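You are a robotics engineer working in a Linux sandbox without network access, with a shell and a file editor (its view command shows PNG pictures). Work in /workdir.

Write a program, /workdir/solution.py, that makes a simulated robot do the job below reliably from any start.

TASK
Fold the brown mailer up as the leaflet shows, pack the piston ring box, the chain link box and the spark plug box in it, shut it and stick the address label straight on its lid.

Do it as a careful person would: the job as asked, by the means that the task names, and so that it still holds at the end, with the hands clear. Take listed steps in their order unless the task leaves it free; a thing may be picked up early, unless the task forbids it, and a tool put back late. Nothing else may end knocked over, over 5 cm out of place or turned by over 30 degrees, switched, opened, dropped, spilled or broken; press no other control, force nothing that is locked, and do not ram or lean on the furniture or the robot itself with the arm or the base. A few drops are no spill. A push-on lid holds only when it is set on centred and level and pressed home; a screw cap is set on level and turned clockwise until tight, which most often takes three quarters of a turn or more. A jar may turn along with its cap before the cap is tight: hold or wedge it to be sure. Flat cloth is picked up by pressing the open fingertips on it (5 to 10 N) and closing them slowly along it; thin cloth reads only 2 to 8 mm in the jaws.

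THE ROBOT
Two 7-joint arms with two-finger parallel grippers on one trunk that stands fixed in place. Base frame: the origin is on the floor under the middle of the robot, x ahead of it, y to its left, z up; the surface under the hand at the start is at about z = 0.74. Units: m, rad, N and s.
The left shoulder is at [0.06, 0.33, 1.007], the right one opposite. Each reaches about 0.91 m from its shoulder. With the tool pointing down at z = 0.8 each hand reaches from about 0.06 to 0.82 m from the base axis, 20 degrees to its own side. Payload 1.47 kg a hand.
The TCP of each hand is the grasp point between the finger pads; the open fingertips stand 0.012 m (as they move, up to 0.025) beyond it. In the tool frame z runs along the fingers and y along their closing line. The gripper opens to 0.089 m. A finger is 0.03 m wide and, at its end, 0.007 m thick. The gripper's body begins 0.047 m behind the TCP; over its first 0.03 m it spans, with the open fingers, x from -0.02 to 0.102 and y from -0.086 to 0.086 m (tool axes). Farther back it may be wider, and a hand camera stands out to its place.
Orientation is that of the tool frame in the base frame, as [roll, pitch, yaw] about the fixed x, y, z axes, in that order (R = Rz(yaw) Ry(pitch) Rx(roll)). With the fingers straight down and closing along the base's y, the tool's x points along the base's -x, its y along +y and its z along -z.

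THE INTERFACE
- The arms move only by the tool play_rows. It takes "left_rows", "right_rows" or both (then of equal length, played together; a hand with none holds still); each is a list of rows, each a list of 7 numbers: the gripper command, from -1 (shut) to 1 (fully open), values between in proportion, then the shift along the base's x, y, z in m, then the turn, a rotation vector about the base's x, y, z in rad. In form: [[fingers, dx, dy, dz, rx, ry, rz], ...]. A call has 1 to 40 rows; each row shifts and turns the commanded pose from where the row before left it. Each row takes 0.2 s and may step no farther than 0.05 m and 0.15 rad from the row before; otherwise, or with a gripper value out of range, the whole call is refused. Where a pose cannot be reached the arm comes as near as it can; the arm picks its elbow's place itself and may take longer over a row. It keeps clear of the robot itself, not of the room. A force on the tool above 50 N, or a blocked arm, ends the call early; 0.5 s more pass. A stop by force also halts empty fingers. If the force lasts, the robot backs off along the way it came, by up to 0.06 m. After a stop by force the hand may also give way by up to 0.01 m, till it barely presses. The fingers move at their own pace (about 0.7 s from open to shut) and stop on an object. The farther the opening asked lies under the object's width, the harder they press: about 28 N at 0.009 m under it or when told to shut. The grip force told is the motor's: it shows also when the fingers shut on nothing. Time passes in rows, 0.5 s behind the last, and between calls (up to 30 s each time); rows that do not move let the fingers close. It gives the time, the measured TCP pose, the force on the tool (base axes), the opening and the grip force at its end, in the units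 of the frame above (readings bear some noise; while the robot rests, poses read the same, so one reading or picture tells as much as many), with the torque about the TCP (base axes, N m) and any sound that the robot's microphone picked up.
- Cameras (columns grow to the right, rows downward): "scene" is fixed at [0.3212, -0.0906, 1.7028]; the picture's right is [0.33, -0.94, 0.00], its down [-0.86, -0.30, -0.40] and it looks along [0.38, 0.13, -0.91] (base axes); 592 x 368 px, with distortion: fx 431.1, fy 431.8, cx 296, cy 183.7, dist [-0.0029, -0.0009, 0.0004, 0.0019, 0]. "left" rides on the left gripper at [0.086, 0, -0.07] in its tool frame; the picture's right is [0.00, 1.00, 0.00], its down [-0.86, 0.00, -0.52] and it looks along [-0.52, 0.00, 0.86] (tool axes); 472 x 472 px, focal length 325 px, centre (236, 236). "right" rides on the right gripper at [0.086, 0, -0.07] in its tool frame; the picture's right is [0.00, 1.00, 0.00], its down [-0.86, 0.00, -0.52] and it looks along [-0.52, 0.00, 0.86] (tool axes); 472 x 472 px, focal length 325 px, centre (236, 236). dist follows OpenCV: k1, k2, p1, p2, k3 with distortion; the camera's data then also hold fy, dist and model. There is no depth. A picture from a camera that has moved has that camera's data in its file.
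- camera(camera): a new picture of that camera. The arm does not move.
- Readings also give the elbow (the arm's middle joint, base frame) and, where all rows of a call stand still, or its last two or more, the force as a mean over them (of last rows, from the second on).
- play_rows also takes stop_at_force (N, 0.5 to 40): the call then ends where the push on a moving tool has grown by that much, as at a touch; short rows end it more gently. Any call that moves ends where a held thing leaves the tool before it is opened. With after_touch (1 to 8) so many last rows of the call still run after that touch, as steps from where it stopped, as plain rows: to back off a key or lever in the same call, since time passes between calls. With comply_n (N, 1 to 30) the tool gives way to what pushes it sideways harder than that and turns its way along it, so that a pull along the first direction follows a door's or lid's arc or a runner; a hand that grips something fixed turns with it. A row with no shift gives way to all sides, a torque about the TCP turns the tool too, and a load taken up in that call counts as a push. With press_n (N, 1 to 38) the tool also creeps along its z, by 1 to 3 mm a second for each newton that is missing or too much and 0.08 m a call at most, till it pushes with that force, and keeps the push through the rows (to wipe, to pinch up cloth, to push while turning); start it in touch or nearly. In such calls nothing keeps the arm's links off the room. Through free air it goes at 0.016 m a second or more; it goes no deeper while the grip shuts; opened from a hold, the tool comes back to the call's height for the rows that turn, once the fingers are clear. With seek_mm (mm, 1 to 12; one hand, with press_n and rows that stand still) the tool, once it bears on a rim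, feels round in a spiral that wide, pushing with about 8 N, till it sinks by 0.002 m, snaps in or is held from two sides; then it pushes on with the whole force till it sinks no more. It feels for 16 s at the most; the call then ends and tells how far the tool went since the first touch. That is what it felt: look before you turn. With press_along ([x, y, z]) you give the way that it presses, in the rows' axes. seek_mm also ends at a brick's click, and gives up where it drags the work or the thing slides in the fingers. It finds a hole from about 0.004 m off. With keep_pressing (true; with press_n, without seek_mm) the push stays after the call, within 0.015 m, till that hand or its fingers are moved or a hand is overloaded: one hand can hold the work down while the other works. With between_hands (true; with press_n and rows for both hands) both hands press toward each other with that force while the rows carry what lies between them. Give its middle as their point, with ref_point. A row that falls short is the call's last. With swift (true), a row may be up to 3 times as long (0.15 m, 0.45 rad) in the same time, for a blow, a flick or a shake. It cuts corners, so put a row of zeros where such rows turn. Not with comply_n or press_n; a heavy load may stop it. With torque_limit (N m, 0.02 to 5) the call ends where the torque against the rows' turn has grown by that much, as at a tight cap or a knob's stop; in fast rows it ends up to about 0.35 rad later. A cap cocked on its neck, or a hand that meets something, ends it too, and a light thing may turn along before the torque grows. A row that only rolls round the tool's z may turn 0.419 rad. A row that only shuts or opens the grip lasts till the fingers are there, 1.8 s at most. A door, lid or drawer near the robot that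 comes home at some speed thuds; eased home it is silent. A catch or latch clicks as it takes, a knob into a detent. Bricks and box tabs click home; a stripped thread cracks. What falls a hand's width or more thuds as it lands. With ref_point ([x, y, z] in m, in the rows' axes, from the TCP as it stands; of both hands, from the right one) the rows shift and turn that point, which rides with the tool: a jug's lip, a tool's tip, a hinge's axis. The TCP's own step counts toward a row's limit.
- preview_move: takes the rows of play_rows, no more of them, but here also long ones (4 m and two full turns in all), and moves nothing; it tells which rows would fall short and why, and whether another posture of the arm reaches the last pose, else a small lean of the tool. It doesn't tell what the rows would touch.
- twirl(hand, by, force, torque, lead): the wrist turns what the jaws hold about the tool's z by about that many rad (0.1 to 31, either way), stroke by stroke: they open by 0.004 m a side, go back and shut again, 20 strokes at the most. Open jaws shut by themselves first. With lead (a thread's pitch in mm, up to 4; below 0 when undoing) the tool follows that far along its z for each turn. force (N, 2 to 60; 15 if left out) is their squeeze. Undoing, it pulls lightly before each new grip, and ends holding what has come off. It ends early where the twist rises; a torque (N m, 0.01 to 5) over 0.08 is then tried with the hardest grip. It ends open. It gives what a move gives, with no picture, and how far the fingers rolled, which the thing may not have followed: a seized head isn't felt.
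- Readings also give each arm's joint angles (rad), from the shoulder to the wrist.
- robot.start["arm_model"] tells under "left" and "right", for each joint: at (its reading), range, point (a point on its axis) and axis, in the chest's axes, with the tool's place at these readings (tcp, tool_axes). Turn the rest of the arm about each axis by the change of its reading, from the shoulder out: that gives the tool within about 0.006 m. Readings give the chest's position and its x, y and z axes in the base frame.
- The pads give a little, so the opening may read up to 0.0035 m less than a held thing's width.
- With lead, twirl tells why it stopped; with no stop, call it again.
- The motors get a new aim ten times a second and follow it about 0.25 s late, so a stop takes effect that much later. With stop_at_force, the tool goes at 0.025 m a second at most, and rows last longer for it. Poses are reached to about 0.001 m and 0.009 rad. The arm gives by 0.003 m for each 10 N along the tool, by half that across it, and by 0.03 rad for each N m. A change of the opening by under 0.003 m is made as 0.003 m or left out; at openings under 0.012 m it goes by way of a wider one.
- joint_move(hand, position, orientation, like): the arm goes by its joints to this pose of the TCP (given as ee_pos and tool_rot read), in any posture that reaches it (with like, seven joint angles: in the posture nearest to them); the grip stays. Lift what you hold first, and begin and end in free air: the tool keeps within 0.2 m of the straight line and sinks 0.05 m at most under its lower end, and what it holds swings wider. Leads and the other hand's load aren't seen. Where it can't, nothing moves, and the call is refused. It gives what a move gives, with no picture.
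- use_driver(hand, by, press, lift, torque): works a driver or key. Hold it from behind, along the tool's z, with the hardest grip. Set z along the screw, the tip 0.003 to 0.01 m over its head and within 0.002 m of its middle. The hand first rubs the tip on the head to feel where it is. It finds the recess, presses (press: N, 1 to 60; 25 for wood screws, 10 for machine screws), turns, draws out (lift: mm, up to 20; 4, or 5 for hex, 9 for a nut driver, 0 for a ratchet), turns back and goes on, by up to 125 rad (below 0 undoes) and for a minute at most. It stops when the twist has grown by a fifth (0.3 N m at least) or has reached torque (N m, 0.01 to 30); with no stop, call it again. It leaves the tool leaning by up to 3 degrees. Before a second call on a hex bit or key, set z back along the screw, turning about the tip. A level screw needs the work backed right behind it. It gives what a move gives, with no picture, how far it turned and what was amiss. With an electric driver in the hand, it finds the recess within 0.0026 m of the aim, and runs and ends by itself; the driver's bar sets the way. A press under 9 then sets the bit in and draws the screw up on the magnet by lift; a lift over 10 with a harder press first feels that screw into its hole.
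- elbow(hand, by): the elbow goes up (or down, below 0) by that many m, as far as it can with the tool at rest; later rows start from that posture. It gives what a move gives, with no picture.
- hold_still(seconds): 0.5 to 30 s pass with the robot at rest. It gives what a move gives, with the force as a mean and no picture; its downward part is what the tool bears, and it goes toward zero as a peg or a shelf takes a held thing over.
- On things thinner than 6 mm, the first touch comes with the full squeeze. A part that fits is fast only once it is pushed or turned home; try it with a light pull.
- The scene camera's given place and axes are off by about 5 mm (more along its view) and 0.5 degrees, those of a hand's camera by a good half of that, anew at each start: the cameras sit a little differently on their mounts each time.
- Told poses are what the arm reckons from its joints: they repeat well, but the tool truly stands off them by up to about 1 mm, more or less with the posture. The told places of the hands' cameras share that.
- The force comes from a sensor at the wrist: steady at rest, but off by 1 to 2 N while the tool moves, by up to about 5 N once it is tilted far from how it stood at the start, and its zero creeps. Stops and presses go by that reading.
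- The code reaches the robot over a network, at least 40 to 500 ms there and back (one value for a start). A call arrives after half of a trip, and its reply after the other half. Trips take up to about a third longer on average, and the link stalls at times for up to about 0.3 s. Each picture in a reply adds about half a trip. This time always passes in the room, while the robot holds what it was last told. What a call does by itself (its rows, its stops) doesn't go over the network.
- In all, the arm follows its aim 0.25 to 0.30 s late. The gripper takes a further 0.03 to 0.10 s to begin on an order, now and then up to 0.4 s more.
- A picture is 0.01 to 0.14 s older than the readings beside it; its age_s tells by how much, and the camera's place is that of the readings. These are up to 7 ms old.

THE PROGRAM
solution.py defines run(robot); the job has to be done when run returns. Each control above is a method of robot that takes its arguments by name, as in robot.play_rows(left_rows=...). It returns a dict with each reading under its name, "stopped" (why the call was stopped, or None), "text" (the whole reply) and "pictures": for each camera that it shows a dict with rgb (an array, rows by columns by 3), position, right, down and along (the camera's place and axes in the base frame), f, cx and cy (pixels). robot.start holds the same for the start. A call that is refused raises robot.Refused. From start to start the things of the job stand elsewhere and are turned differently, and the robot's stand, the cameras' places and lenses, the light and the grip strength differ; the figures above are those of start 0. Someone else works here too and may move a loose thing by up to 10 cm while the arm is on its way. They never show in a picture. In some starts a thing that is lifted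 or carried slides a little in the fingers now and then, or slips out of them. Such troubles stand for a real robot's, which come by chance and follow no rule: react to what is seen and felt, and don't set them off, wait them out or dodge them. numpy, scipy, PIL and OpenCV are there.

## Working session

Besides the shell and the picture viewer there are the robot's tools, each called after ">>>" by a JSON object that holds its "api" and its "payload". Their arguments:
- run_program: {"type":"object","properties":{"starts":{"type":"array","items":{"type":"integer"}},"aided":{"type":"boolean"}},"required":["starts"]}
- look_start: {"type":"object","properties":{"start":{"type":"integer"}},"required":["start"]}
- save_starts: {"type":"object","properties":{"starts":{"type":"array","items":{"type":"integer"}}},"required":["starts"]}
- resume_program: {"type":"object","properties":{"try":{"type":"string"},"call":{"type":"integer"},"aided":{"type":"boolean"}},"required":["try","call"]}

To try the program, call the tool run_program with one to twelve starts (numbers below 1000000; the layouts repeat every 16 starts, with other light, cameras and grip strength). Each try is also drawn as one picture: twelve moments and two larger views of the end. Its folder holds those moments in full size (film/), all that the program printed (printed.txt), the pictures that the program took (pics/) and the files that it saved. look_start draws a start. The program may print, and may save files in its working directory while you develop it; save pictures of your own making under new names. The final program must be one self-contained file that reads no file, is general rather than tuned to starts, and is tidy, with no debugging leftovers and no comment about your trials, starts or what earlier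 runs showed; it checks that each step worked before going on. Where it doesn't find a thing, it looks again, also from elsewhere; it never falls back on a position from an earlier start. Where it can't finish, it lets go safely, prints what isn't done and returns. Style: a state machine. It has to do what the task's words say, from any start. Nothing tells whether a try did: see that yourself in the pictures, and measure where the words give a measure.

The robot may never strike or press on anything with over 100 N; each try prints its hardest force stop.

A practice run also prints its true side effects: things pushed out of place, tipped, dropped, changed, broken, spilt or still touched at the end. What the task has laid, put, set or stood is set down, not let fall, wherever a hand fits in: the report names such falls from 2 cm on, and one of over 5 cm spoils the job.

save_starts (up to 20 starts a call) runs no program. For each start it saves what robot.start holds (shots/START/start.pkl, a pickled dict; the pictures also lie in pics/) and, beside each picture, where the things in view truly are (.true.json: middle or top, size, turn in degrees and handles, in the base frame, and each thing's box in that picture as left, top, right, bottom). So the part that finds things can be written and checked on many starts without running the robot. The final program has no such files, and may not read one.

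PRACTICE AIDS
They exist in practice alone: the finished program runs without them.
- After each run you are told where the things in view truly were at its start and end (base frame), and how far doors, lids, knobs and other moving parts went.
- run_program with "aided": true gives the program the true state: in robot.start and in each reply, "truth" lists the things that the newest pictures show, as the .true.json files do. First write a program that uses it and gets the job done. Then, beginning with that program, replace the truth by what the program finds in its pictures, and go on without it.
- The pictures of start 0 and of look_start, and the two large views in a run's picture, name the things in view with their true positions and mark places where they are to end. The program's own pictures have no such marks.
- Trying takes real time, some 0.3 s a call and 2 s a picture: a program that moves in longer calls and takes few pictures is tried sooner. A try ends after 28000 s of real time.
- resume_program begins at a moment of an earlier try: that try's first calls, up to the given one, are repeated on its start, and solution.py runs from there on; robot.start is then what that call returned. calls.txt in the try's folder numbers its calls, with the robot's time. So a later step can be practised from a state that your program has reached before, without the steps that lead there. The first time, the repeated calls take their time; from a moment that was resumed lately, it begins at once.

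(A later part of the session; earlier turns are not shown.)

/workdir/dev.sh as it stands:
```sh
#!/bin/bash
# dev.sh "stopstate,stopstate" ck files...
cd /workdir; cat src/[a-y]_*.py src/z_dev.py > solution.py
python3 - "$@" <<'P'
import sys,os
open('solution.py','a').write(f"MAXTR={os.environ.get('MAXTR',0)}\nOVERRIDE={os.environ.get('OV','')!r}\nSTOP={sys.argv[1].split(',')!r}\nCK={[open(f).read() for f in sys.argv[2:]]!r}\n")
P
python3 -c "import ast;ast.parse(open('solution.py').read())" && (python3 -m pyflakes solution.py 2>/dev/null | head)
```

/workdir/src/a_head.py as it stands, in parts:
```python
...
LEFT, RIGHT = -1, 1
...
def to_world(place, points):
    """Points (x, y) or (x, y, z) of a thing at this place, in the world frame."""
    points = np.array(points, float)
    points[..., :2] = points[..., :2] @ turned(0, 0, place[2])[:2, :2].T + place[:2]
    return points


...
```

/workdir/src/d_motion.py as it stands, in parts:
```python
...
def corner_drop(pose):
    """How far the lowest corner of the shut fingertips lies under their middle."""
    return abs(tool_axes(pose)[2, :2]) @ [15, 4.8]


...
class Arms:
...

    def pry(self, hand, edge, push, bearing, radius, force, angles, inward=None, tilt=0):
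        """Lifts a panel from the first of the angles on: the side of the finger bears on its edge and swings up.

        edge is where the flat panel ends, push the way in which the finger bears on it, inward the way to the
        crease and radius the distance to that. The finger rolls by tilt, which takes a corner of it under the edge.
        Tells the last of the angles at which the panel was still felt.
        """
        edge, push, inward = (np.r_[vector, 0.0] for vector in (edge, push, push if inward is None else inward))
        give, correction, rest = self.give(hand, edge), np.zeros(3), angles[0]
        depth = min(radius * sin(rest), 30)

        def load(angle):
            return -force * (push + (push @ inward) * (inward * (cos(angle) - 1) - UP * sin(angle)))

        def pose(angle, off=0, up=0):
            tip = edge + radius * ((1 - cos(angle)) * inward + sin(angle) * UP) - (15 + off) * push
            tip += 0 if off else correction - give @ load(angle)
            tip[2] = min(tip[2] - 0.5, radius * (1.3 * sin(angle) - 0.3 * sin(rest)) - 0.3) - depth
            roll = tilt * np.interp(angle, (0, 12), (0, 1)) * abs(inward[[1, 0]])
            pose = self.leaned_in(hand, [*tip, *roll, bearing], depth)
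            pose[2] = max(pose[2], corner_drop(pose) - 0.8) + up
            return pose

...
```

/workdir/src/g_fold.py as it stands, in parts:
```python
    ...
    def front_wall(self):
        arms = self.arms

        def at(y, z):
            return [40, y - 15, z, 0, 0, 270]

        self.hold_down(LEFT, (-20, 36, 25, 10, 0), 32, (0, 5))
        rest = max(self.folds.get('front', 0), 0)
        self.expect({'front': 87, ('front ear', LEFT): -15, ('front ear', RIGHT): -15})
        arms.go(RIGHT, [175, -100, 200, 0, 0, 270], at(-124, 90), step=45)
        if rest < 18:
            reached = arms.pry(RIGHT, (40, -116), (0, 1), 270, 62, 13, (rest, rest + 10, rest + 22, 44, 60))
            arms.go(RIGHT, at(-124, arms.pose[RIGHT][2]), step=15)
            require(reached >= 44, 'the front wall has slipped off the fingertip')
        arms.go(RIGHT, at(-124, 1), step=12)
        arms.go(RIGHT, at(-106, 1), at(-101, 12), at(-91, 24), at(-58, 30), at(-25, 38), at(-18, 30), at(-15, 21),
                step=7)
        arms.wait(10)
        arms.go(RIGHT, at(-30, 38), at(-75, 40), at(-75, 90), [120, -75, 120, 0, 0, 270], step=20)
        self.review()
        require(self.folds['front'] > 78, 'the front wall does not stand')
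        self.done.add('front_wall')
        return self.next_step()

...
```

```bash
cd /workdir && cat src/z_dev.py | head -120; sed -n 1,287p src/d_motion.py
```

```text
import pickle, base64, sys, zlib, traceback, time
np.set_printoptions(precision=1,suppress=True,linewidth=200)
TR=open('trace.txt','w'); T={}; NC=[0]; LAST={}
def tplace(t): return np.r_[from_base(t['centre'])[:2],wrap(t['yaw']+90)]
SH={'front wall':'front','back wall':'back','lid':'lid','tuck flap':'tuck'}
for s_,n_ in NAME.items():
    for a_,b_ in(('front ear','front ear'),('back ear','back ear'),('lid wing','wing'),('outer wall','outer'),('wall top','rim'),('inner wall','inner')): SH[n_+' '+a_]=(b_,s_)
def sh(k): return k[:2].upper() if isinstance(k,str) else 'LR'[k[1]>0]+k[0][:2]
def tfolds(): return {SH[k[13:]]:t['now'] for k,t in T.items() if k[13:] in SH and 'now' in t}
def f0(v): return ' '.join(f'{x:.0f}' for x in v)
def f1(v): return ' '.join(f'{x:.1f}' for x in v)
def tr(*a): print(*a,file=TR,flush=True)
class Spy:
    def __init__(s,robot): s.r=robot; s.start=robot.start; s.Refused=robot.Refused; s.note(robot.start)
    def note(s,r):
        for t in r.get('truth') or []: T[t['name']]=t
    def __getattr__(s,k):
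        def f(**kw):
            NC[0]+=1; r=getattr(s.r,k)(**kw); s.note(r); return r
        return f
def where():
    fs=[f for f in traceback.extract_stack()[:-2] if f.name not in('call','play','go','by','run','<module>','_run_code','run_path','_run_module_as_main','_run_module_code','look2','push','<listcomp>')]
    return '/'.join(f'{f.name[:9]}:{f.lineno}' for f in fs[-2:])
_call=Arms.call
def call2(s,c,**kw):
    st=_call(s,c,**kw); H=lambda h:f"{'LR'[h>0]}[{f0(s.measured(h)[:3])}|{f0(s.force(h))}|g{s.opening(h):.1f}{'/%.0f'%s.reading(h,'finger_force') if 1<s.opening(h) and s.reading(h,'finger_force')>2 else ''}]"
    m=tplace(T['brown mailer']) if 'brown mailer' in T else s.frame; d=np.r_[to_local(s.frame,m[:2]),m[2]-s.frame[2],T.get('brown mailer',{}).get('tilt',0)]
    tr(NC[0],f"t{s.reply['t']:.0f}",where(),H(LEFT),H(RIGHT),'M',f0(d),*[f'{sh(k)}={a:.0f}' for k,a in sorted(tfolds().items(),key=lambda e:sh(e[0])) if abs(a-LAST.get(k,0))>1.5 and not LAST.update({k:a})],st[:60],*re.findall(r'heard.*|[^\n]*out of reach[^\n]*',s.reply['text']),c if c=='joint_move' else '',('J '+f1(s.reading(RIGHT,'joint angles'))) if 'label' in where() or c=='joint_move' else '')
    return st
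Arms.call=call2
_pin=Arms.pulled_in
def pin2(s,h,p):
    q=_pin(s,h,p)
    if norm(q-np.array(p,float))>1.5: tr('  PULL',h,f0(p),f'by {norm(q-np.array(p,float)):.0f}')
    return q
Arms.pulled_in=pin2
_tick=Job.is_inside
def tick2(s,name):
    colour,size=BOXES[name]; floor=to_world(s.place,grid(np.arange(-78,79,2),np.arange(-48,49,2),size[2]).reshape(-1,3)); vs=[s.view(h) for h in SIDES]
    tr('  TICK',name,*[f'{c}:'+f1([v.share(floor,c)*4*len(floor)/z[0]/z[1] for v in vs]) for c,z in BOXES.values()]); return _tick(s,name)
Job.is_inside=tick2
_look=Job.look
def look2(s,*h,**kw):
    t0=time.process_time()
    try: return _look(s,*h,**kw)
    finally:
        tf=tfolds(); tr('  LOOK',h,'err',f1(s.place-tplace(T['brown mailer'])) if T else '',*[f"{sh(k)}={a:.0f}/{tf.get(k,np.nan):.0f}" for k,a in s.folds.items() if k not in s.fixed],f'cpu{time.process_time()-t0:.1f}')
Job.look=look2
_und=Job.undisturbed
def und2(s):
    r=_und(s); tr('  UNDIST',r); return r
Job.undisturbed=und2
KEYS=('cameras','place','goal','label','ground','folds','fixed','boxes','loose','clicks_before','done','side','holder','carried')
def dump(j,state):
    d={k:getattr(j,k) for k in KEYS}; d['cameras']={k:vars(c) for k,c in j.cameras.items()}; d['ground']=j.ground and {'edge':j.ground.edge,'distance':np.round(j.ground.distance).astype(np.int16)}
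    d['arms']={k:v for k,v in vars(j.arms).items() if k not in('robot','reply')}; d['state']=state; d['n']=NC[0]; d['t']=j.arms.reply['t']; d['p']=j.arms.reply['left_ee_pos']+j.arms.reply['right_ee_pos']; d['T']=T
    open(f'ck_{NC[0]:04d}_{state}.b64','wb').write(base64.b64encode(zlib.compress(pickle.dumps(d))))
def restore(j,st):
    ds=[pickle.loads(zlib.decompress(base64.b64decode(b))) for b in CK]; d=min(ds,key=lambda d:abs(d['t']-st['t'])+1000*abs(np.array(d['p'])-np.r_[st['left_ee_pos'],st['right_ee_pos']]).sum())
    for k in KEYS: setattr(j,k,d.get(k,getattr(j,k)))
    for k,v in d['cameras'].items(): j.cameras[k]=Camera(); vars(j.cameras[k]).update(v)
    j.ground=Ground.__new__(Ground); vars(j.ground).update(d['ground']); vars(j.arms).update(d['arms']); NC[0]=d['n']; T.update({**d['T'],**T}); return d['state']
_see=Job.see
def see2(s,hand,kind,*a):
    p=_see(s,hand,kind,*a); n={'white':'address label',**{c:n for n,(c,_) in BOXES.items()}}[kind]
    tr('  SEE',n,'None' if p is None else f1(p),'err',f1(np.r_[(p-tplace(T[n]))[:2],wrap(p[2]-tplace(T[n])[2],90)]) if p is not None and n in T else '')
    return p
Job.see=see2
_fit=fit
def fit(views,build,guess,spread,kind,*a):
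    r=_fit(views,build,guess,spread,kind,*a)
    if kind=='white': tr('  FIT',f1(r[0]),'unsure',f1(r[1]),f'met {r[2]:.2f}')
    return r
def drop_at(xs):
    _sd=Job.set_down; xs=list(xs)
    def sd(j,pose):
        s=j.arms
        if xs and traceback.extract_stack()[-2].name=='pack':
            x=xs.pop(0)
            if x is not None: s.go(LEFT,[*x[:2],pose[2]+38,0,0,-90+x[2]],still=1); s.grip(LEFT,s.gap[LEFT]+17); s.grip(LEFT,s.gap[LEFT]-17)
        return _sd(j,pose)
    Job.set_down=sd
def abort_at(fn,nth):
    _c=Arms.call; n=[0]
    def call(s,c,**k):
        r=_c(s,c,**k)
        if any(f.name==fn for f in traceback.extract_stack()):
            n[0]+=1
            if n[0]==nth: [s.sync(h) for h in SIDES]; raise Trouble('dev abort')
        return r
    Arms.call=call
def which(d): return min(d.items(),key=lambda e:abs(e[0]-T['brown mailer']['centre'][0]))[1]
def run(robot):
    global JOB
    robot=Spy(robot); JOB=j=Job(robot); state=restore(j,robot.start) if robot.start['t']>1 else 'survey'; log=[]
    if OVERRIDE: exec(OVERRIDE,globals(),{'j':j}); state=getattr(j,'forced',state)
    visits=Counter(); troubles=0
    while state and state not in STOP and visits[state]<10 and troubles<=MAXTR:
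        visits[state]+=1; tr('STATE',state,NC[0],j.side)
        try: new=getattr(j,state)()
        except Trouble as e: log.append(f'{state}@{NC[0]}:{str(e)[:60]}'); tr('TROUBLE',e); new='recover'; troubles+=1
        if state in('survey','clear_table') and j.ground: tr('goal',j.goal,'edge',j.ground.edge,f1(j.arms.table.values()),*[f0(p) for p in j.boxes.values()])
        state=new; dump(j,state)
    tr('END',state,NC[0])
    print(*log[-6:],'END',state,NC[0],sep='; ')

# Motion

TIP = 24.5
WIDE_OPEN = 88.9
FREE_AIR = 92
FINGERS_DOWN = np.diag([1.0, -1, -1])
SHOULDER = {side: np.array([side * 330.0, 60]) for side in SIDES}


def tool_axes(pose):
    return turned(-pose[4], pose[3], 0) @ turned(0, 0, pose[5]) @ FINGERS_DOWN


def pose_of(tip, axes, near):
    """The pose with these tool axes; of its bearings the one next to near."""
    wrist = -axes[:, 2]
    flat = max(norm(wrist[:2]), 1e-9)
    lean = np.degrees(np.arctan2(flat, wrist[2])) * wrist[:2] / flat
    camera = turned(-lean[1], lean[0], 0).T @ axes[:, 0]
    return np.r_[tip, lean, near + wrap(np.degrees(np.arctan2(camera[1], camera[0])) - near)]


def mirrored(side, *poses):
    """Poses written for the right hand, as the hand of this side takes them."""
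    return [np.array(pose, float) * [side, 1, 1, side, 1, side] + [0, 0, 0, 0, 0, 90 - 90 * side] for pose in poses]


def moved_pose(pose, place, frame=(0, 0, 0)):
    """A pose that is given for a thing at this place, as it reads in a frame."""
    turn = place[2] - frame[2]
    return np.r_[to_local(frame, to_world(place, pose[:3])), to_world((0, 0, turn), pose[3:5]), pose[5] + turn]


def at_height(pose, z):
    return np.r_[pose[:2], z, pose[3:]]


def lifted(pose, z):
    return at_height(pose, max(pose[2], z))


def drawn_back(gap):
    """How far the fingertips stand behind the shut ones at this opening."""
    return np.sqrt(55 ** 2 - 8.2 ** 2) - np.sqrt(55 ** 2 - (max(gap, 1.6) / 2 - 9) ** 2)


def corner_drop(pose):
    """How far the lowest corner of the shut fingertips lies under their middle."""
    return abs(tool_axes(pose)[2, :2]) @ [15, 4.8]


def grip_command(gap):
    return float(np.clip(2 * gap / WIDE_OPEN - 1, -1, 1))


class Arms:
    """Both arms, commanded by poses in a work frame that lies at some place on the table."""

    def __init__(self, robot):
        self.robot, self.reply = robot, robot.start
        self.frame, self.table = np.zeros(3), dict.fromkeys(SIDES, 0.0)
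        self.pose, self.commanded, self.gap, self.pressing, self.heard = {}, {}, {}, set(), ''
        for hand in SIDES:
            self.sync(hand)
            self.gap[hand] = min(self.opening(hand), WIDE_OPEN)

    def reading(self, hand, name):
        return np.array(self.reply[f'{NAME[hand]}_{name}'])

    def opening(self, hand):
        return float(self.reading(hand, 'finger_gap')) * 1000

    def force(self, hand):
        return turned(0, 0, -self.frame[2]) @ BASE_TO_WORLD @ self.reading(hand, 'ft_force')

    def tool(self, hand):
        """The measured grasp point and tool axes in the base frame."""
        return self.reading(hand, 'ee_pos'), Rotation.from_euler('xyz', self.reading(hand, 'tool_rot')).as_matrix()

    def measured(self, hand):
        point, axes = self.tool(hand)
        tip = from_base(point + axes[:, 2] * TIP / 1000) - self.table[hand] * UP
        near = self.heading(hand, tip) - hand * np.degrees(self.reading(hand, 'joint angles')[6]) - self.frame[2]
        if hand in self.pose:
            near = self.pose[hand][5]
        return pose_of(to_local(self.frame, tip), turned(0, 0, -self.frame[2]) @ BASE_TO_WORLD @ axes, near)

    @staticmethod
    def heading(hand, point):
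        away = point[:2] - SHOULDER[hand]
        return 90 - np.degrees(np.arctan2(away[0], away[1]))

    def sync(self, hand):
        self.pose[hand], self.commanded[hand] = self.measured(hand), self.tool(hand)

    def work_at(self, place):
        """Moves the work frame; the hands stay where they are."""
        self.pose = {hand: moved_pose(pose, self.frame, place) for hand, pose in self.pose.items()}
        self.frame = np.array(place, float)

    def in_base(self, hand, pose):
        axes = BASE_TO_WORLD.T @ turned(0, 0, self.frame[2]) @ tool_axes(pose)
        tip = BASE_TO_WORLD.T @ (to_world(self.frame, pose[:3]) + (TABLE_HEIGHT + self.table[hand]) * UP)
        return (tip - axes[:, 2] * TIP) / 1000, axes

    def call(self, control, **arguments):
        try:
            self.reply = getattr(self.robot, control)(**arguments)
        except self.robot.Refused as refusal:
            raise Trouble(f'{control} was refused: {refusal}')
        self.heard += ' '.join(re.findall(r'heard.*', self.reply['text']))
        return self.reply.get('stopped') or ''

    def rows(self, hand, steps):
        """Rows through these (pose, gap) steps, and the command that they end on."""
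        (point, axes), rows = self.commanded[hand], []
        for pose, gap in steps:
            goal, goal_axes = self.in_base(hand, pose)
            shift = np.round(goal - point, 4)
            turn = np.round(Rotation.from_matrix(goal_axes @ axes.T).as_rotvec(), 3)
            point, axes = point + shift, Rotation.from_rotvec(turn).as_matrix() @ axes
            rows.append([grip_command(gap), *shift.tolist(), *turn.tolist()])
        return rows, (point, axes)

    def steps(self, paths, step, swing, gaps):
        """Cuts the paths, which have equally many poses, into equally many steps of one row each."""
        steps, last = {hand: [] for hand in paths}, {hand: np.r_[self.pose[hand], self.gap[hand]] for hand in paths}
        for index, poses in enumerate(zip(*paths.values())):
            ways = {hand: np.r_[pose, gaps[index] if gaps else self.gap[hand]] - last[hand]
                    for hand, pose in zip(paths, poses)}
            count = int(np.ceil(max(max(norm(way[:3]) / step, (norm(way[3:5]) + abs(way[5])) / swing, 0.1)
                                    for way in ways.values())))
            for hand, way in ways.items():
                states = last[hand] + np.outer(np.arange(1, count + 1) / count, way)
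                steps[hand] += [(state[:6], state[6]) for state in states]
                last[hand] = states[-1]
        return steps

    def play(self, paths, step=30, swing=7.5, still=0, gap=None, gaps=None, **options):
        """Moves one or both hands through poses, by at most step and swing a row.

        gap is an opening to take at once, gaps the openings to reach at the poses. Poses in free air are taken
        as nearly as the arm reaches. Tells whether a touch that was asked for ended the move.
        """
        paths = {hand: [self.pulled_in(hand, pose) if pose[2] > FREE_AIR else pose for pose in poses]
                 for hand, poses in paths.items()}
        if gap is not None:
            self.gap.update(dict.fromkeys(paths, gap))
        steps = {hand: way + way[-1:] * still for hand, way in self.steps(paths, step, swing, gaps).items()}
        restarts = 0
        while any(steps.values()):
            rows = {hand: self.rows(hand, way[:40]) for hand, way in steps.items()}
            stopped = self.call('play_rows', **{f'{NAME[hand]}_rows': rows[hand][0] for hand in rows}, **options)
            done = 40
            jolt = 'passed its limit' in stopped and any(f'{NAME[hand]} hand' in stopped for hand in self.pressing)
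            if ('held thing' in stopped or jolt) and restarts < 4:
                restarts, done = restarts + 1, int(re.search(r'row (\d+)', stopped).group(1)) - 1
                self.take_up_again(next((hand for hand in SIDES if hand not in steps), None))
            elif stopped or 'out of reach' in self.reply['text']:
                for hand in steps if 'as was asked' in stopped else SIDES:
                    self.sync(hand)
                require('as was asked' in stopped, f'a move was cut short ({stopped or "out of reach"})')
                return True
            else:
                for hand, way in steps.items():
                    self.commanded[hand], (self.pose[hand], self.gap[hand]) = rows[hand][1], way[:40][-1]
                    self.pose[hand] = self.pose[hand].copy()
            steps = {hand: way[done:] for hand, way in steps.items()}
        return False

    def take_up_again(self, idle):
        """A stop drops the commands of both hands: an idle hand that was pressing gets its own back."""
        wanted = self.pose.get(idle)
        for _ in range(4):
            for hand in SIDES:
                self.sync(hand)
            if not idle or norm(wanted[:3] - self.pose[idle][:3]) < 2:
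                return
            way = [(pose, self.gap[idle]) for pose in ((self.pose[idle] + wanted) / 2, wanted, wanted)]
            rows, command = self.rows(idle, way)
            if not self.call('play_rows', **{f'{NAME[idle]}_rows': rows}):
                self.pose[idle], self.commanded[idle] = wanted, command
                return
        raise Trouble('the holding hand has lost its hold')

    def go(self, hand, *poses, **options):
        return self.play({hand: poses}, **options)

    def by(self, hand, *shift, **options):
        return self.go(hand, self.pose[hand] + np.r_[shift, np.zeros(6 - len(shift))], **options)

    def grip(self, hand, gap):
        """Opens or shuts the jaws and tells the opening that they come to."""
        self.by(hand, gap=gap, still=4)
        return self.opening(hand)

    def wait(self, seconds):
        self.call('hold_still', seconds=seconds)

    def track(self, hand, *poses, step=8, most=25):
        """Goes through poses against a load, and makes up for what the arm gives."""
        lag = self.pose[hand][:3] - self.measured(hand)[:3]
        for pose in poses:
            self.go(hand, np.r_[pose[:3] + lag, pose[3:]], step=step)
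            lag += pose[:3] - self.measured(hand)[:3]
            lag *= min(1, most / max(norm(lag), 1e-6))

    def plain_posture(self, hand, pose):
        heading = self.heading(hand, to_world(self.frame, pose[:3]))
        return np.radians([hand * (heading - 90), 17, 0, 103, 0, 57, hand * (heading - pose[5] - self.frame[2])])

    def swing_to(self, hand, pose):
        """Goes by the joints to a pose in free air, and arrives in the arm's plain posture."""
        pose = self.pulled_in(hand, pose)
        point, axes = self.in_base(hand, pose)
        self.call('joint_move', hand=NAME[hand], position=point.tolist(), like=self.plain_posture(hand, pose).tolist(),
                  orientation=Rotation.from_matrix(axes).as_euler('xyz').tolist())
        self.pose[hand] = pose
        self.sync(hand)

    def straighten(self, hand):
        """Brings the arm back to its plain posture if its joints have wound up, and to its pose; for free air."""
        pose = self.pose[hand]
        if abs(self.reading(hand, 'joint angles') - self.plain_posture(hand, pose))[[0, 2, 4, 6]].max() > 0.5:
            with suppress(Trouble):
                self.swing_to(hand, pose)
        if norm(self.measured(hand)[:3] - pose[:3]) > 4:
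            self.sync(hand)
            self.go(hand, pose, still=1)

    def give(self, hand, point):
        """The arm's compliance (mm/N) with its fingertips at this point."""
        out = np.r_[np.array(point[:2]) - to_local(self.frame, SHOULDER[hand]), 0]
        out /= norm(out)
        axes = np.array([out, np.cross(UP, out), UP])
        return axes.T @ np.array([[0.55, 0, 0.33], [0, 0.65, 0], [0.33, 0, 0.5]]) @ axes

    def spare_reach(self, hand, pose):
        """By how much the arm could reach farther out than this pose; 293 mm lie between fingertips and wrist."""
        wrist = to_world(self.frame, np.array(pose[:3]) - 293 * tool_axes(pose)[:, 2])
        return 68 + np.sqrt(max(645 ** 2 - (wrist[2] - 267) ** 2, 0)) - norm(wrist[:2] - SHOULDER[hand])

    def pulled_in(self, hand, pose):
        """The pose, moved toward the shoulder as far as it is out of reach."""
        pose = np.array(pose, float)
        out = pose[:2] - to_local(self.frame, SHOULDER[hand])
        pose[:2] += out / norm(out) * min(self.spare_reach(hand, pose) - 5, 0)
        return pose

    def leaned_in(self, hand, pose, about=0):
        """The pose, leaning toward the robot if it is out of reach; the point this far up the fingers stays."""
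        pose = np.array(pose, float)
        while self.spare_reach(hand, pose) < 4 and pose[4] > -45:
            pose += [0, about * sin(1), 0, 0, -1, 0]
        return pose

    def note_table(self, hand, height):
        """The fingertips rest on something this high above the table: corrects the table's height."""
        error = self.measured(hand)[2] - height
        self.table[hand] += error
        self.pose[hand][2] -= error

    def press(self, spots, force, sideways=(0, 0)):
        """Sets shut fingertips on the flat card, at (x, y, lean, lean, bearing) for each hand, and presses."""
        wanted = np.r_[sideways, force]
        on = {hand: np.r_[spot[:2], CARD + corner_drop(np.r_[0, spot]), spot[2:]] for hand, spot in spots.items()}
        self.play({hand: [pose + np.r_[20 * UP, 0, 0, 0]] for hand, pose in on.items()}, gap=0)
        self.play({hand: [pose + np.r_[5 * UP, 0, 0, 0]] for hand, pose in on.items()}, step=10, still=1)
        idle = {hand: self.force(hand) for hand in on}
        self.play({hand: [pose - np.r_[0.7 * self.give(hand, pose) @ wanted, 0, 0, 0]] for hand, pose in on.items()},
                  step=3, still=1)
        for _ in range(8):
            excess = {hand: self.force(hand) - idle[hand] - wanted for hand in on}
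            if max(abs(error).max() for error in excess.values()) < 2.5:
                break
            self.play({hand: [self.pose[hand] + np.r_[np.clip(error * [0.7, 0.7, 0.4], -6, 6), 0, 0, 0]]
                       for hand, error in excess.items()}, step=5, still=1)
        require(all(abs(self.measured(hand)[2] - on[hand][2]) < 4 for hand in on), 'a fingertip is not on the card')
        self.pressing = set(on)

    def ease_off(self, hands, height):
        """Takes the load off pressing fingertips where they stand, then lifts them."""
        self.pressing -= set(hands)
        self.play({hand: [np.r_[self.measured(hand)[:3] + UP, self.pose[hand][3:]]] for hand in hands}, step=4)
        self.play({hand: [self.pose[hand] + np.r_[height * UP, 0, 0, 0]] for hand in hands}, step=20)
```

```bash
cd /workdir && for f in runs/*_start*/trace.txt; do s=${f##*start}; s=${s%%/*}; e=$(grep -m1 '^goal' $f | sed 's/.*edge \([0-9.]*\).*/\1/'); [ -n "$e" ] && echo "$((s%16)) $e"; done | sort -n | awk '{a[$1]=a[$1]" "int($2)} END{for(k in a) print k, a[k]}' | sort -n | cut -c1-60
python3 - <<'P'
import re
p='/workdir/src/d_motion.py'; s=open(p).read()
s=s.replace("""    def pry(self, hand, edge, push, bearing, radius, force, angles, inward=None, tilt=0):""","""    def pry(self, hand, edge, push, bearing, radius, force, angles, inward=None, tilt=0, under=0):""")
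s=s.replace("""        Tells the last of the angles at which the panel was still felt.
""","""        Beyond the table it can reach under the edge, by under. Tells the last angle at which the panel was felt.
""")
s=s.replace("corner_drop(pose) - 0.8) + up\n","corner_drop(pose) - 0.8) + up - under\n")
open(p,'w').write(s)
p='/workdir/src/g_fold.py'; s=open(p).read()
s=s.replace("""            reached = arms.pry(RIGHT, (40, -116), (0, 1), 270, 62, 13, (rest, rest + 10, rest + 22, 44, 60))
""","""            overhangs = to_world(self.place, (40, -116))[1] < self.ground.edge - 20
            reached = arms.pry(RIGHT, (40, -116), (0, 1), 270, 62, 13, (rest, rest + 10, rest + 22, 44, 60),
                               under=4 * overhangs)
""")
open(p,'w').write(s)
P
MAXTR=3 ./dev.sh back_wall
```

```text
0  445 445 445 445 445 450
1  350 350 350 350 350
2  245 245 245 245 245 250 250 250
3  345 345 345 345 345 345 345 350
4  340 345 350
5  345 345 345 345 345 347
6  445 445 450 450
7  395 400
8  395 400 400 400 400 400 400
9  345 350 350 350
10  395 400 400
11  395 400
12  395 395 395
13  350 350 350 350
14  350 350
15  450 450
```

>>> {"api": "run_program", "payload": {"starts": [134,7,15], "aided": true}}

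```text
start 134: the program ran to its end; ended at 256 s after 131 calls; force stops 0; side effects: none; picture: runs/126_start134/film.png
truly, at the start (base frame, m): brown mailer middle [0.583, -0.064, 0.741], turned -56.0 degrees; piston ring box middle [0.78, 0.231, 0.748], turned 53.0 degrees; brown mailer inside top [0.586, -0.062, 0.743], turned -56.0 degrees; chain link box middle [0.65, 0.247, 0.748], turned 176.0 degrees; spark plug box middle [0.55, 0.238, 0.75], turned -31.0 degrees; address label middle [0.746, -0.373, 0.815], turned -63.0 degrees; brown mailer front wall middle [0.512, -0.111, 0.741], turned to 0.0 degrees (shut 90.0, open 0.0); brown mailer left front ear middle [0.451, -0.018, 0.741], turned to -0.0 degrees (shut 90.0, open 0.0); brown mailer right front ear middle [0.575, -0.203, 0.741], turned to -0.0 degrees (shut 90.0, open 0.0); brown mailer left outer wall middle [0.515, 0.038, 0.741], turned to -0.0 degrees (shut 90.0, open 0.0); brown mailer right outer wall middle [0.651, -0.165, 0.741], turned to -0.0 degrees (shut 90.0, open 0.0); brown mailer left wall top middle [0.495, 0.067, 0.741], turned to 0.0 degrees (shut 90.0, open 0.0); brown mailer right wall top middle [0.671, -0.194, 0.741], turned to 0.0 degrees (shut 90.0, open 0.0); brown mailer left inner wall middle [0.476, 0.095, 0.741], turned to 0.0 degrees (shut 90.0, open 0.0); brown mailer back wall middle [0.654, -0.016, 0.741], turned to -0.0 degrees (shut 90.0, open 0.0); brown mailer right inner wall middle [0.69, -0.223, 0.741], turned to 0.0 degrees (shut 90.0, open 0.0)
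truly, at the end (base frame, m): brown mailer middle [0.497, -0.004, 0.741], turned -88.0 degrees; piston ring box middle [0.78, 0.231, 0.748], turned 53.0 degrees; brown mailer inside top [0.501, -0.004, 0.743], turned -88.0 degrees; chain link box middle [0.65, 0.247, 0.748], turned 176.0 degrees; spark plug box middle [0.544, 0.259, 0.75], turned -45.0 degrees; address label middle [0.746, -0.373, 0.815], turned -63.0 degrees; brown mailer right front ear middle [0.44, -0.116, 0.771], turned to -13.1 degrees (shut 90.0, open 0.0); brown mailer left front ear middle [0.433, 0.105, 0.771], turned to -13.1 degrees (shut 90.0, open 0.0); brown mailer left inner wall middle [0.491, 0.188, 0.742], turned to 0.1 degrees (shut 90.0, open 0.0); brown mailer left wall top middle [0.492, 0.153, 0.742], turned to -0.2 degrees (shut 90.0, open 0.0); brown mailer right wall top middle [0.502, -0.161, 0.742], turned to -0.1 degrees (shut 90.0, open 0.0); brown mailer right inner wall middle [0.503, -0.195, 0.742], turned to 0.1 degrees (shut 90.0, open 0.0); brown mailer left outer wall middle [0.493, 0.119, 0.742], turned to 0.0 degrees (shut 90.0, open 0.0); brown mailer right outer wall middle [0.501, -0.126, 0.742], turned to 0.0 degrees (shut 90.0, open 0.0); brown mailer left back ear middle [0.577, 0.11, 0.742], turned to 0.1 degrees (shut 90.0, open 0.0); brown mailer right back ear middle [0.585, -0.112, 0.742], turned to 0.1 degrees (shut 90.0, open 0.0)
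truly, parts that move: brown mailer front wall turns from 90 (shut) to 0 (open) degrees: 0 at the start, -3.6 to 147.2 on the way, 87.4 at the end; brown mailer left front ear turns from 90 (shut) to 0 (open) degrees: -0 at the start, -28.2 to -0 on the way, -13.1 at the end; brown mailer right front ear turns from 90 (shut) to 0 (open) degrees: -0 at the start, -28.2 to -0 on the way, -13.1 at the end; brown mailer left outer wall turns from 90 (shut) to 0 (open) degrees: -0 at the start, -0 to -0 on the way, 0 at the end; brown mailer right outer wall turns from 90 (shut) to 0 (open) degrees: -0 at the start, -0 to -0 on the way, 0 at the end; brown mailer left wall top turns from 90 (shut) to 0 (open) degrees: 0 at the start, -0.2 to 0 on the way, -0.2 at the end; brown mailer right wall top turns from 90 (shut) to 0 (open) degrees: 0 at the start, -0.3 to 0 on the way, -0.1 at the end; brown mailer left inner wall turns from 90 (shut) to 0 (open) degrees: 0 at the start, 0 to 0.2 on the way, 0.1 at the end
END; back_wall; 131

start 7: the program ran to its end; ended at 232 s after 105 calls; force stops 1, the hardest at 50 N; side effects: none; picture: runs/126_start7/film.png
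truly, at the start (base frame, m): brown mailer middle [0.565, 0.049, 0.741], turned -79.0 degrees; piston ring box middle [0.747, 0.393, 0.748], turned 114.0 degrees; brown mailer inside top [0.569, 0.05, 0.743], turned -79.0 degrees; chain link box middle [0.714, 0.302, 0.748], turned -113.0 degrees; spark plug box middle [0.537, 0.347, 0.75], turned -12.0 degrees; address label middle [0.692, -0.225, 0.815], turned -80.0 degrees; new cylinder barrel middle [0.49, 0.578, 0.778], turned -90.0 degrees; brown mailer left inner wall middle [0.527, 0.237, 0.741], turned to 0.0 degrees (shut 90.0, open 0.0); brown mailer right front ear middle [0.505, -0.077, 0.741], turned to -0.0 degrees (shut 90.0, open 0.0); brown mailer left wall top middle [0.534, 0.203, 0.741], turned to 0.0 degrees (shut 90.0, open 0.0); brown mailer front wall middle [0.482, 0.032, 0.741], turned to 0.0 degrees (shut 90.0, open 0.0); new cylinder head middle [0.617, 0.578, 0.766], turned -90.0 degrees; brown mailer right outer wall middle [0.59, -0.071, 0.741], turned to -0.0 degrees (shut 90.0, open 0.0); brown mailer right wall top middle [0.596, -0.105, 0.741], turned to 0.0 degrees (shut 90.0, open 0.0); brown mailer right inner wall middle [0.603, -0.139, 0.741], turned to 0.0 degrees (shut 90.0, open 0.0); brown mailer left outer wall middle [0.541, 0.169, 0.741], turned to -0.0 degrees (shut 90.0, open 0.0)
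truly, at the end (base frame, m): brown mailer middle [0.456, -0.001, 0.741], turned -88.0 degrees; piston ring box middle [0.747, 0.393, 0.748], turned 114.0 degrees; brown mailer inside top [0.46, -0.001, 0.743], turned -88.0 degrees; chain link box middle [0.714, 0.302, 0.748], turned -113.0 degrees; spark plug box middle [0.537, 0.347, 0.75], turned -12.0 degrees; address label middle [0.692, -0.225, 0.815], turned -80.0 degrees; brown mailer right front ear middle [0.397, -0.113, 0.771], turned to -18.2 degrees (shut 90.0, open 0.0); brown mailer left front ear middle [0.391, 0.107, 0.771], turned to -18.2 degrees (shut 90.0, open 0.0); brown mailer right inner wall middle [0.462, -0.193, 0.742], turned to -0.1 degrees (shut 90.0, open 0.0); brown mailer right wall top middle [0.461, -0.159, 0.742], turned to 0.9 degrees (shut 90.0, open 0.0); brown mailer left inner wall middle [0.451, 0.19, 0.742], turned to 0.1 degrees (shut 90.0, open 0.0); brown mailer left wall top middle [0.452, 0.156, 0.742], turned to -0.1 degrees (shut 90.0, open 0.0); brown mailer right outer wall middle [0.46, -0.124, 0.742], turned to 0.0 degrees (shut 90.0, open 0.0); brown mailer left outer wall middle [0.453, 0.121, 0.742], turned to 0.0 degrees (shut 90.0, open 0.0); brown mailer left back ear middle [0.537, 0.112, 0.742], turned to 0.1 degrees (shut 90.0, open 0.0); brown mailer right back ear middle [0.544, -0.11, 0.742], turned to 0.1 degrees (shut 90.0, open 0.0)
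truly, parts that move: brown mailer left inner wall turns from 90 (shut) to 0 (open) degrees: 0 at the start, -0.1 to 0.2 on the way, 0.1 at the end; brown mailer right front ear turns from 90 (shut) to 0 (open) degrees: -0 at the start, -37.6 to 0.2 on the way, -18.2 at the end; brown mailer left wall top turns from 90 (shut) to 0 (open) degrees: 0 at the start, -0.2 to 1.2 on the way, -0.1 at the end; brown mailer front wall turns from 90 (shut) to 0 (open) degrees: 0 at the start, -2.5 to 149.3 on the way, 88.6 at the end; brown mailer right outer wall turns from 90 (shut) to 0 (open) degrees: -0 at the start, -0.1 to -0 on the way, 0 at the end; brown mailer right wall top turns from 90 (shut) to 0 (open) degrees: 0 at the start, 0 to 1.1 on the way, 0.9 at the end; brown mailer right inner wall turns from 90 (shut) to 0 (open) degrees: 0 at the start, -0.1 to 0 on the way, -0.1 at the end; brown mailer left outer wall turns from 90 (shut) to 0 (open) degrees: -0 at the start, -0 to -0 on the way, 0 at the end
END; back_wall; 105

start 15: the program ran to its end; ended at 239 s after 104 calls; force stops 0; side effects: none; picture: runs/126_start15/film.png
truly, at the start (base frame, m): brown mailer middle [0.562, 0.033, 0.741], turned -107.0 degrees; piston ring box middle [0.671, 0.363, 0.748], turned 52.0 degrees; brown mailer inside top [0.565, 0.032, 0.743], turned -107.0 degrees; chain link box middle [0.773, 0.255, 0.748], turned -103.0 degrees; spark plug box middle [0.773, 0.358, 0.75], turned 93.0 degrees; address label middle [0.692, -0.324, 0.815], turned -97.0 degrees; brown mailer right inner wall middle [0.505, -0.15, 0.741], turned to 0.0 degrees (shut 90.0, open 0.0); brown mailer right wall top middle [0.515, -0.117, 0.741], turned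 to 0.0 degrees (shut 90.0, open 0.0); brown mailer right front ear middle [0.449, -0.049, 0.741], turned to -0.0 degrees (shut 90.0, open 0.0); brown mailer right outer wall middle [0.526, -0.084, 0.741], turned to -0.0 degrees (shut 90.0, open 0.0); brown mailer right back ear middle [0.609, -0.098, 0.741], turned to 0.0 degrees (shut 90.0, open 0.0); brown mailer left front ear middle [0.514, 0.164, 0.741], turned to -0.0 degrees (shut 90.0, open 0.0); brown mailer front wall middle [0.48, 0.058, 0.741], turned to 0.0 degrees (shut 90.0, open 0.0); brown mailer left wall top middle [0.608, 0.183, 0.741], turned to 0.0 degrees (shut 90.0, open 0.0); brown mailer left inner wall middle [0.618, 0.216, 0.741], turned to 0.0 degrees (shut 90.0, open 0.0); brown mailer left outer wall middle [0.598, 0.15, 0.741], turned to -0.0 degrees (shut 90.0, open 0.0)
truly, at the end (base frame, m): brown mailer middle [0.502, 0.013, 0.741], turned -91.0 degrees; piston ring box middle [0.671, 0.363, 0.748], turned 52.0 degrees; brown mailer inside top [0.506, 0.013, 0.743], turned -91.0 degrees; chain link box middle [0.773, 0.255, 0.748], turned -103.0 degrees; spark plug box middle [0.773, 0.358, 0.75], turned 93.0 degrees; address label middle [0.692, -0.324, 0.815], turned -97.0 degrees; brown mailer left front ear middle [0.443, 0.125, 0.771], turned to -16.0 degrees (shut 90.0, open 0.0); brown mailer right front ear middle [0.438, -0.096, 0.771], turned to -16.0 degrees (shut 90.0, open 0.0); brown mailer left wall top middle [0.506, 0.17, 0.742], turned to -0.1 degrees (shut 90.0, open 0.0); brown mailer left inner wall middle [0.507, 0.205, 0.742], turned to 0.1 degrees (shut 90.0, open 0.0); brown mailer right inner wall middle [0.498, -0.179, 0.742], turned to -0.0 degrees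 (shut 90.0, open 0.0); brown mailer right wall top middle [0.499, -0.144, 0.742], turned to -0.0 degrees (shut 90.0, open 0.0); brown mailer left outer wall middle [0.505, 0.135, 0.742], turned to 0.0 degrees (shut 90.0, open 0.0); brown mailer right outer wall middle [0.499, -0.11, 0.742], turned to 0.0 degrees (shut 90.0, open 0.0); brown mailer left back ear middle [0.589, 0.122, 0.742], turned to 0.1 degrees (shut 90.0, open 0.0); brown mailer right back ear middle [0.584, -0.1, 0.742], turned to 0.1 degrees (shut 90.0, open 0.0)
truly, parts that move: brown mailer right inner wall turns from 90 (shut) to 0 (open) degrees: 0 at the start, 0 to 0 on the way, -0 at the end; brown mailer right wall top turns from 90 (shut) to 0 (open) degrees: 0 at the start, 0 to 0 on the way, -0 at the end; brown mailer right front ear turns from 90 (shut) to 0 (open) degrees: -0 at the start, -33.4 to -0 on the way, -16 at the end; brown mailer right outer wall turns from 90 (shut) to 0 (open) degrees: -0 at the start, -0 to -0 on the way, 0 at the end; brown mailer right back ear turns from 90 (shut) to 0 (open) degrees: 0 at the start, 0 to 0.1 on the way, 0.1 at the end; brown mailer left front ear turns from 90 (shut) to 0 (open) degrees: -0 at the start, -33.4 to 0.2 on the way, -16 at the end; brown mailer front wall turns from 90 (shut) to 0 (open) degrees: 0 at the start, -3.4 to 148.3 on the way, 88 at the end; brown mailer left wall top turns from 90 (shut) to 0 (open) degrees: 0 at the start, -0.2 to 0 on the way, -0.1 at the end
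END; back_wall; 104
```

```bash
cd /workdir && for s in 134 7 15; do echo == $s; grep -n "pry\|limit\|front_wal" runs/126_start$s/trace.txt | cut -c1-190 | tail -24; done; grep -n -B3 -A2 "limit" runs/126_start7/trace.txt | cut -c1-220
```

```text
== 134
84:STATE front_wall 94 1
85:95 t180 front_wal:1248/hold_down:1034 L[20 36 129|-0 0 0|g0.0] R[173 6 251|-0 -0 0|g0.0] M 1 -0 -0 0   
94:104 t198 front_wal:1251 L[18 34 9|-1 3 30|g0.0] R[74 -130 118|-0 -0 0|g0.0] M 1 1 -1 0   
95:105 t199 front_wal:1251 L[18 34 9|-1 3 30|g0.0] R[40 -140 90|-1 -0 0|g0.0] M 1 1 -1 0   
96:106 t200 front_wal:1254/pry:744 L[18 34 9|-1 3 31|g0.0] R[39 -140 11|-0 -0 0|g0.0] M 1 1 -1 0   
97:107 t202 front_wal:1254/pry:745 L[18 34 9|-1 3 31|g0.0] R[40 -140 1|-0 -0 0|g0.0] M 1 1 -1 0   
98:108 t203 front_wal:1254/pry:748 L[18 34 9|-1 3 31|g0.0] R[40 -140 -6|0 0 0|g0.0] M 1 1 -1 0   
99:109 t204 front_wal:1254/pry:748 L[18 34 9|-1 3 30|g0.0] R[40 -140 -9|0 -0 0|g0.0] M 1 1 -1 0   
100:110 t207 front_wal:1254/pry:754 L[18 34 9|-1 3 30|g0.0] R[41 -131 -6|-0 -12 0|g0.0] M 1 1 -1 0 FR=-2   
101:111 t208 front_wal:1254/pry:761 L[18 34 9|-1 4 30|g0.0] R[41 -131 -8|1 -13 1|g0.0] M 1 1 -1 0   
102:112 t210 front_wal:1254/pry:763 L[18 35 9|-1 4 30|g0.0] R[42 -130 6|-1 -11 -0|g0.0] M 1 2 0 0 FR=10   
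103:113 t211 front_wal:1254/pry:763 L[18 35 9|-0 5 29|g0.0] R[42 -127 17|1 -13 0|g0.0] M 1 2 0 0 FR=20   
104:114 t214 front_wal:1254/pry:763 L[18 35 9|-0 5 29|g0.0] R[42 -114 37|1 -10 4|g0.0] M 2 2 0 0 FR=43   
105:115 t216 front_wal:1254/pry:763 L[18 35 9|-0 5 29|g0.0] R[43 -99 46|-1 -5 2|g0.0] M 2 2 0 0 FR=61   
106:116 t217 front_wal:1256 L[18 35 9|-0 5 30|g0.0] R[40 -139 46|-0 -0 -0|g0.0] M 2 2 0 0 FR=28   
107:117 t218 front_wal:1258 L[18 35 9|-1 5 30|g0.0] R[41 -139 1|0 -0 0|g0.0] M 2 2 0 0   
108:118 t223 front_wal:1259 L[18 35 9|-0 5 29|g0.0] R[39 -31 29|3 -10 15|g0.0] M 2 2 0 0 FR=144 Lfr=-18 Rfr=-18   
109:119 t234 front_wal:1261/wait:625 L[18 35 9|-1 5 29|g0.0] R[39 -30 27|2 -7 10|g0.0] M 2 2 0 0 FR=147 Lfr=-28 Rfr=-28   
110:120 t237 front_wal:1262 L[18 35 9|-1 5 30|g0.0] R[120 -75 120|-0 -0 0|g0.0] M 2 2 0 0 FR=87 Lfr=-13 Rfr=-13   
== 7
55:STATE front_wall 66 1
56:67 t145 front_wal:1248/hold_down:1034 L[20 36 130|-0 0 0|g0.0] R[175 5 250|-0 0 0|g0.0] M 1 -1 0 0   
67:78 t168 front_wal:1251 L[19 33 8|-1 4 33|g0.0] R[75 -129 117|0 -0 -0|g0.0] M 2 -1 0 0   
68:79 t169 front_wal:1251 L[19 33 8|-1 4 33|g0.0] R[40 -139 90|-0 -0 -0|g0.0] M 2 -1 0 0   
69:80 t171 front_wal:1254/pry:744 L[19 33 8|-1 4 32|g0.0] R[41 -139 11|-0 -0 -0|g0.0] M 2 -1 0 0   
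70:81 t172 front_wal:1254/pry:745 L[19 33 8|-1 4 33|g0.0] R[41 -139 0|0 -0 0|g0.0] M 2 -1 0 0   
71:82 t174 front_wal:1254/pry:748 L[19 33 8|-1 4 33|g0.0] R[40 -140 -6|0 0 0|g0.0] M 2 -1 0 0   
72:83 t175 front_wal:1254/pry:748 L[19 33 8|-1 4 33|g0.0] R[41 -140 -9|-0 -0 0|g0.0] M 2 -1 0 0   
73:84 t178 front_wal:1254/pry:754 L[20 34 8|-0 5 32|g0.0] R[42 -131 -6|-1 -14 1|g0.0] M 2 -0 0 0   
74:85 t179 front_wal:1254/pry:761 L[20 34 9|-1 5 32|g0.0] R[42 -131 -7|1 -13 1|g0.0] M 2 -0 0 0 FR=-2   
75:86 t181 front_wal:1254/pry:763 L[20 34 9|-0 6 32|g0.0] R[42 -130 6|1 -12 -1|g0.0] M 2 -0 0 0 FR=10   
76:87 t183 front_wal:1254/pry:763 L[20 34 9|-0 6 32|g0.0] R[42 -127 18|-1 -12 0|g0.0] M 2 -0 1 0 FR=21   
77:88 t186 front_wal:1254/pry:763 L[20 34 9|-0 6 32|g0.0] R[42 -114 37|0 -10 5|g0.0] M 2 -0 1 0 FR=43   
78:89 t188 front_wal:1254/pry:763 L[20 34 9|-0 6 32|g0.0] R[43 -100 45|-1 -6 2|g0.0] M 2 -0 1 0 FR=61   
79:90 t189 front_wal:1256 L[20 34 9|-1 6 32|g0.0] R[40 -139 46|0 -0 0|g0.0] M 2 -0 1 0 FR=28   
80:91 t191 front_wal:1258 L[20 34 9|-0 6 32|g0.0] R[40 -139 1|0 -0 -0|g0.0] M 2 -0 1 0   
81:92 t196 front_wal:1259 L[20 34 9|-0 6 32|g0.0] R[40 -31 28|4 -12 16|g0.0] M 2 -0 1 0 FR=145 Lfr=-21 Rfr=-21   
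82:93 t207 front_wal:1261/wait:625 L[20 34 9|-1 6 32|g0.0] R[40 -30 25|2 -6 9|g0.0] M 2 -0 1 0 FR=149 Lfr=-38 Rfr=-38   
83:94 t210 front_wal:1262 L[20 34 9|-1 5 32|g0.0] R[121 -75 120|0 -1 0|g0.0] M 2 -0 1 0 FR=89 Lfr=-18 Rfr=-18   
== 15
55:STATE front_wall 67 1
56:68 t152 front_wal:1248/hold_down:1034 L[20 35 129|0 -0 -0|g0.0] R[176 12 251|0 -0 0|g0.0] M -1 -0 -0 0   
66:78 t174 front_wal:1251 L[18 33 9|2 5 29|g0.0] R[40 -139 91|0 0 0|g0.0] M -1 -1 -0 0   
67:79 t176 front_wal:1254/pry:744 L[18 33 9|1 5 30|g0.0] R[40 -140 10|-0 0 0|g0.0] M -1 -1 -0 0   
68:80 t177 front_wal:1254/pry:745 L[18 33 9|1 5 30|g0.0] R[40 -140 0|0 0 0|g0.0] M -1 -1 -0 0   
69:81 t179 front_wal:1254/pry:748 L[18 33 9|1 5 30|g0.0] R[40 -141 -6|0 -0 0|g0.0] M -1 -1 -0 0   
70:82 t180 front_wal:1254/pry:748 L[18 33 9|1 5 30|g0.0] R[40 -140 -9|0 0 0|g0.0] M -1 -1 -0 0   
71:83 t183 front_wal:1254/pry:754 L[18 33 9|2 6 29|g0.0] R[40 -133 -6|-0 -15 1|g0.0] M -1 0 -0 0 FR=-2   
72:84 t184 front_wal:1254/pry:761 L[18 34 9|2 6 29|g0.0] R[41 -133 -8|1 -14 1|g0.0] M -1 0 -0 0   
73:85 t186 front_wal:1254/pry:763 L[18 34 9|2 6 29|g0.0] R[41 -132 5|-1 -12 -1|g0.0] M -1 0 1 0 FR=9   
74:86 t188 front_wal:1254/pry:763 L[18 34 9|2 6 29|g0.0] R[41 -129 16|0 -12 0|g0.0] M -1 0 1 0 FR=19   
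75:87 t191 front_wal:1254/pry:763 L[18 34 9|2 7 29|g0.0] R[41 -117 37|1 -13 6|g0.0] M -0 0 1 0 FR=42   
76:88 t193 front_wal:1254/pry:763 L[18 34 9|2 6 29|g0.0] R[42 -101 46|-0 -5 3|g0.0] M -0 0 1 0 FR=61   
77:89 t195 front_wal:1256 L[18 34 9|2 6 29|g0.0] R[40 -139 45|0 -0 0|g0.0] M -0 0 1 0 FR=28   
78:90 t196 front_wal:1258 L[18 34 9|2 6 29|g0.0] R[40 -139 2|1 -0 0|g0.0] M -0 0 1 0   
79:91 t202 front_wal:1259 L[18 34 9|2 7 29|g0.0] R[39 -34 28|5 -11 14|g0.0] M -1 0 1 0 FR=145 Lfr=-20 Rfr=-20   
80:92 t213 front_wal:1261/wait:625 L[17 34 9|1 6 29|g0.0] R[39 -32 25|3 -7 10|g0.0] M -1 0 1 0 FR=148 Lfr=-33 Rfr=-33   
81:93 t216 front_wal:1262 L[17 34 9|1 6 29|g0.0] R[121 -75 120|0 -0 0|g0.0] M -1 0 1 0 FR=88 Lfr=-16 Rfr=-16   
```

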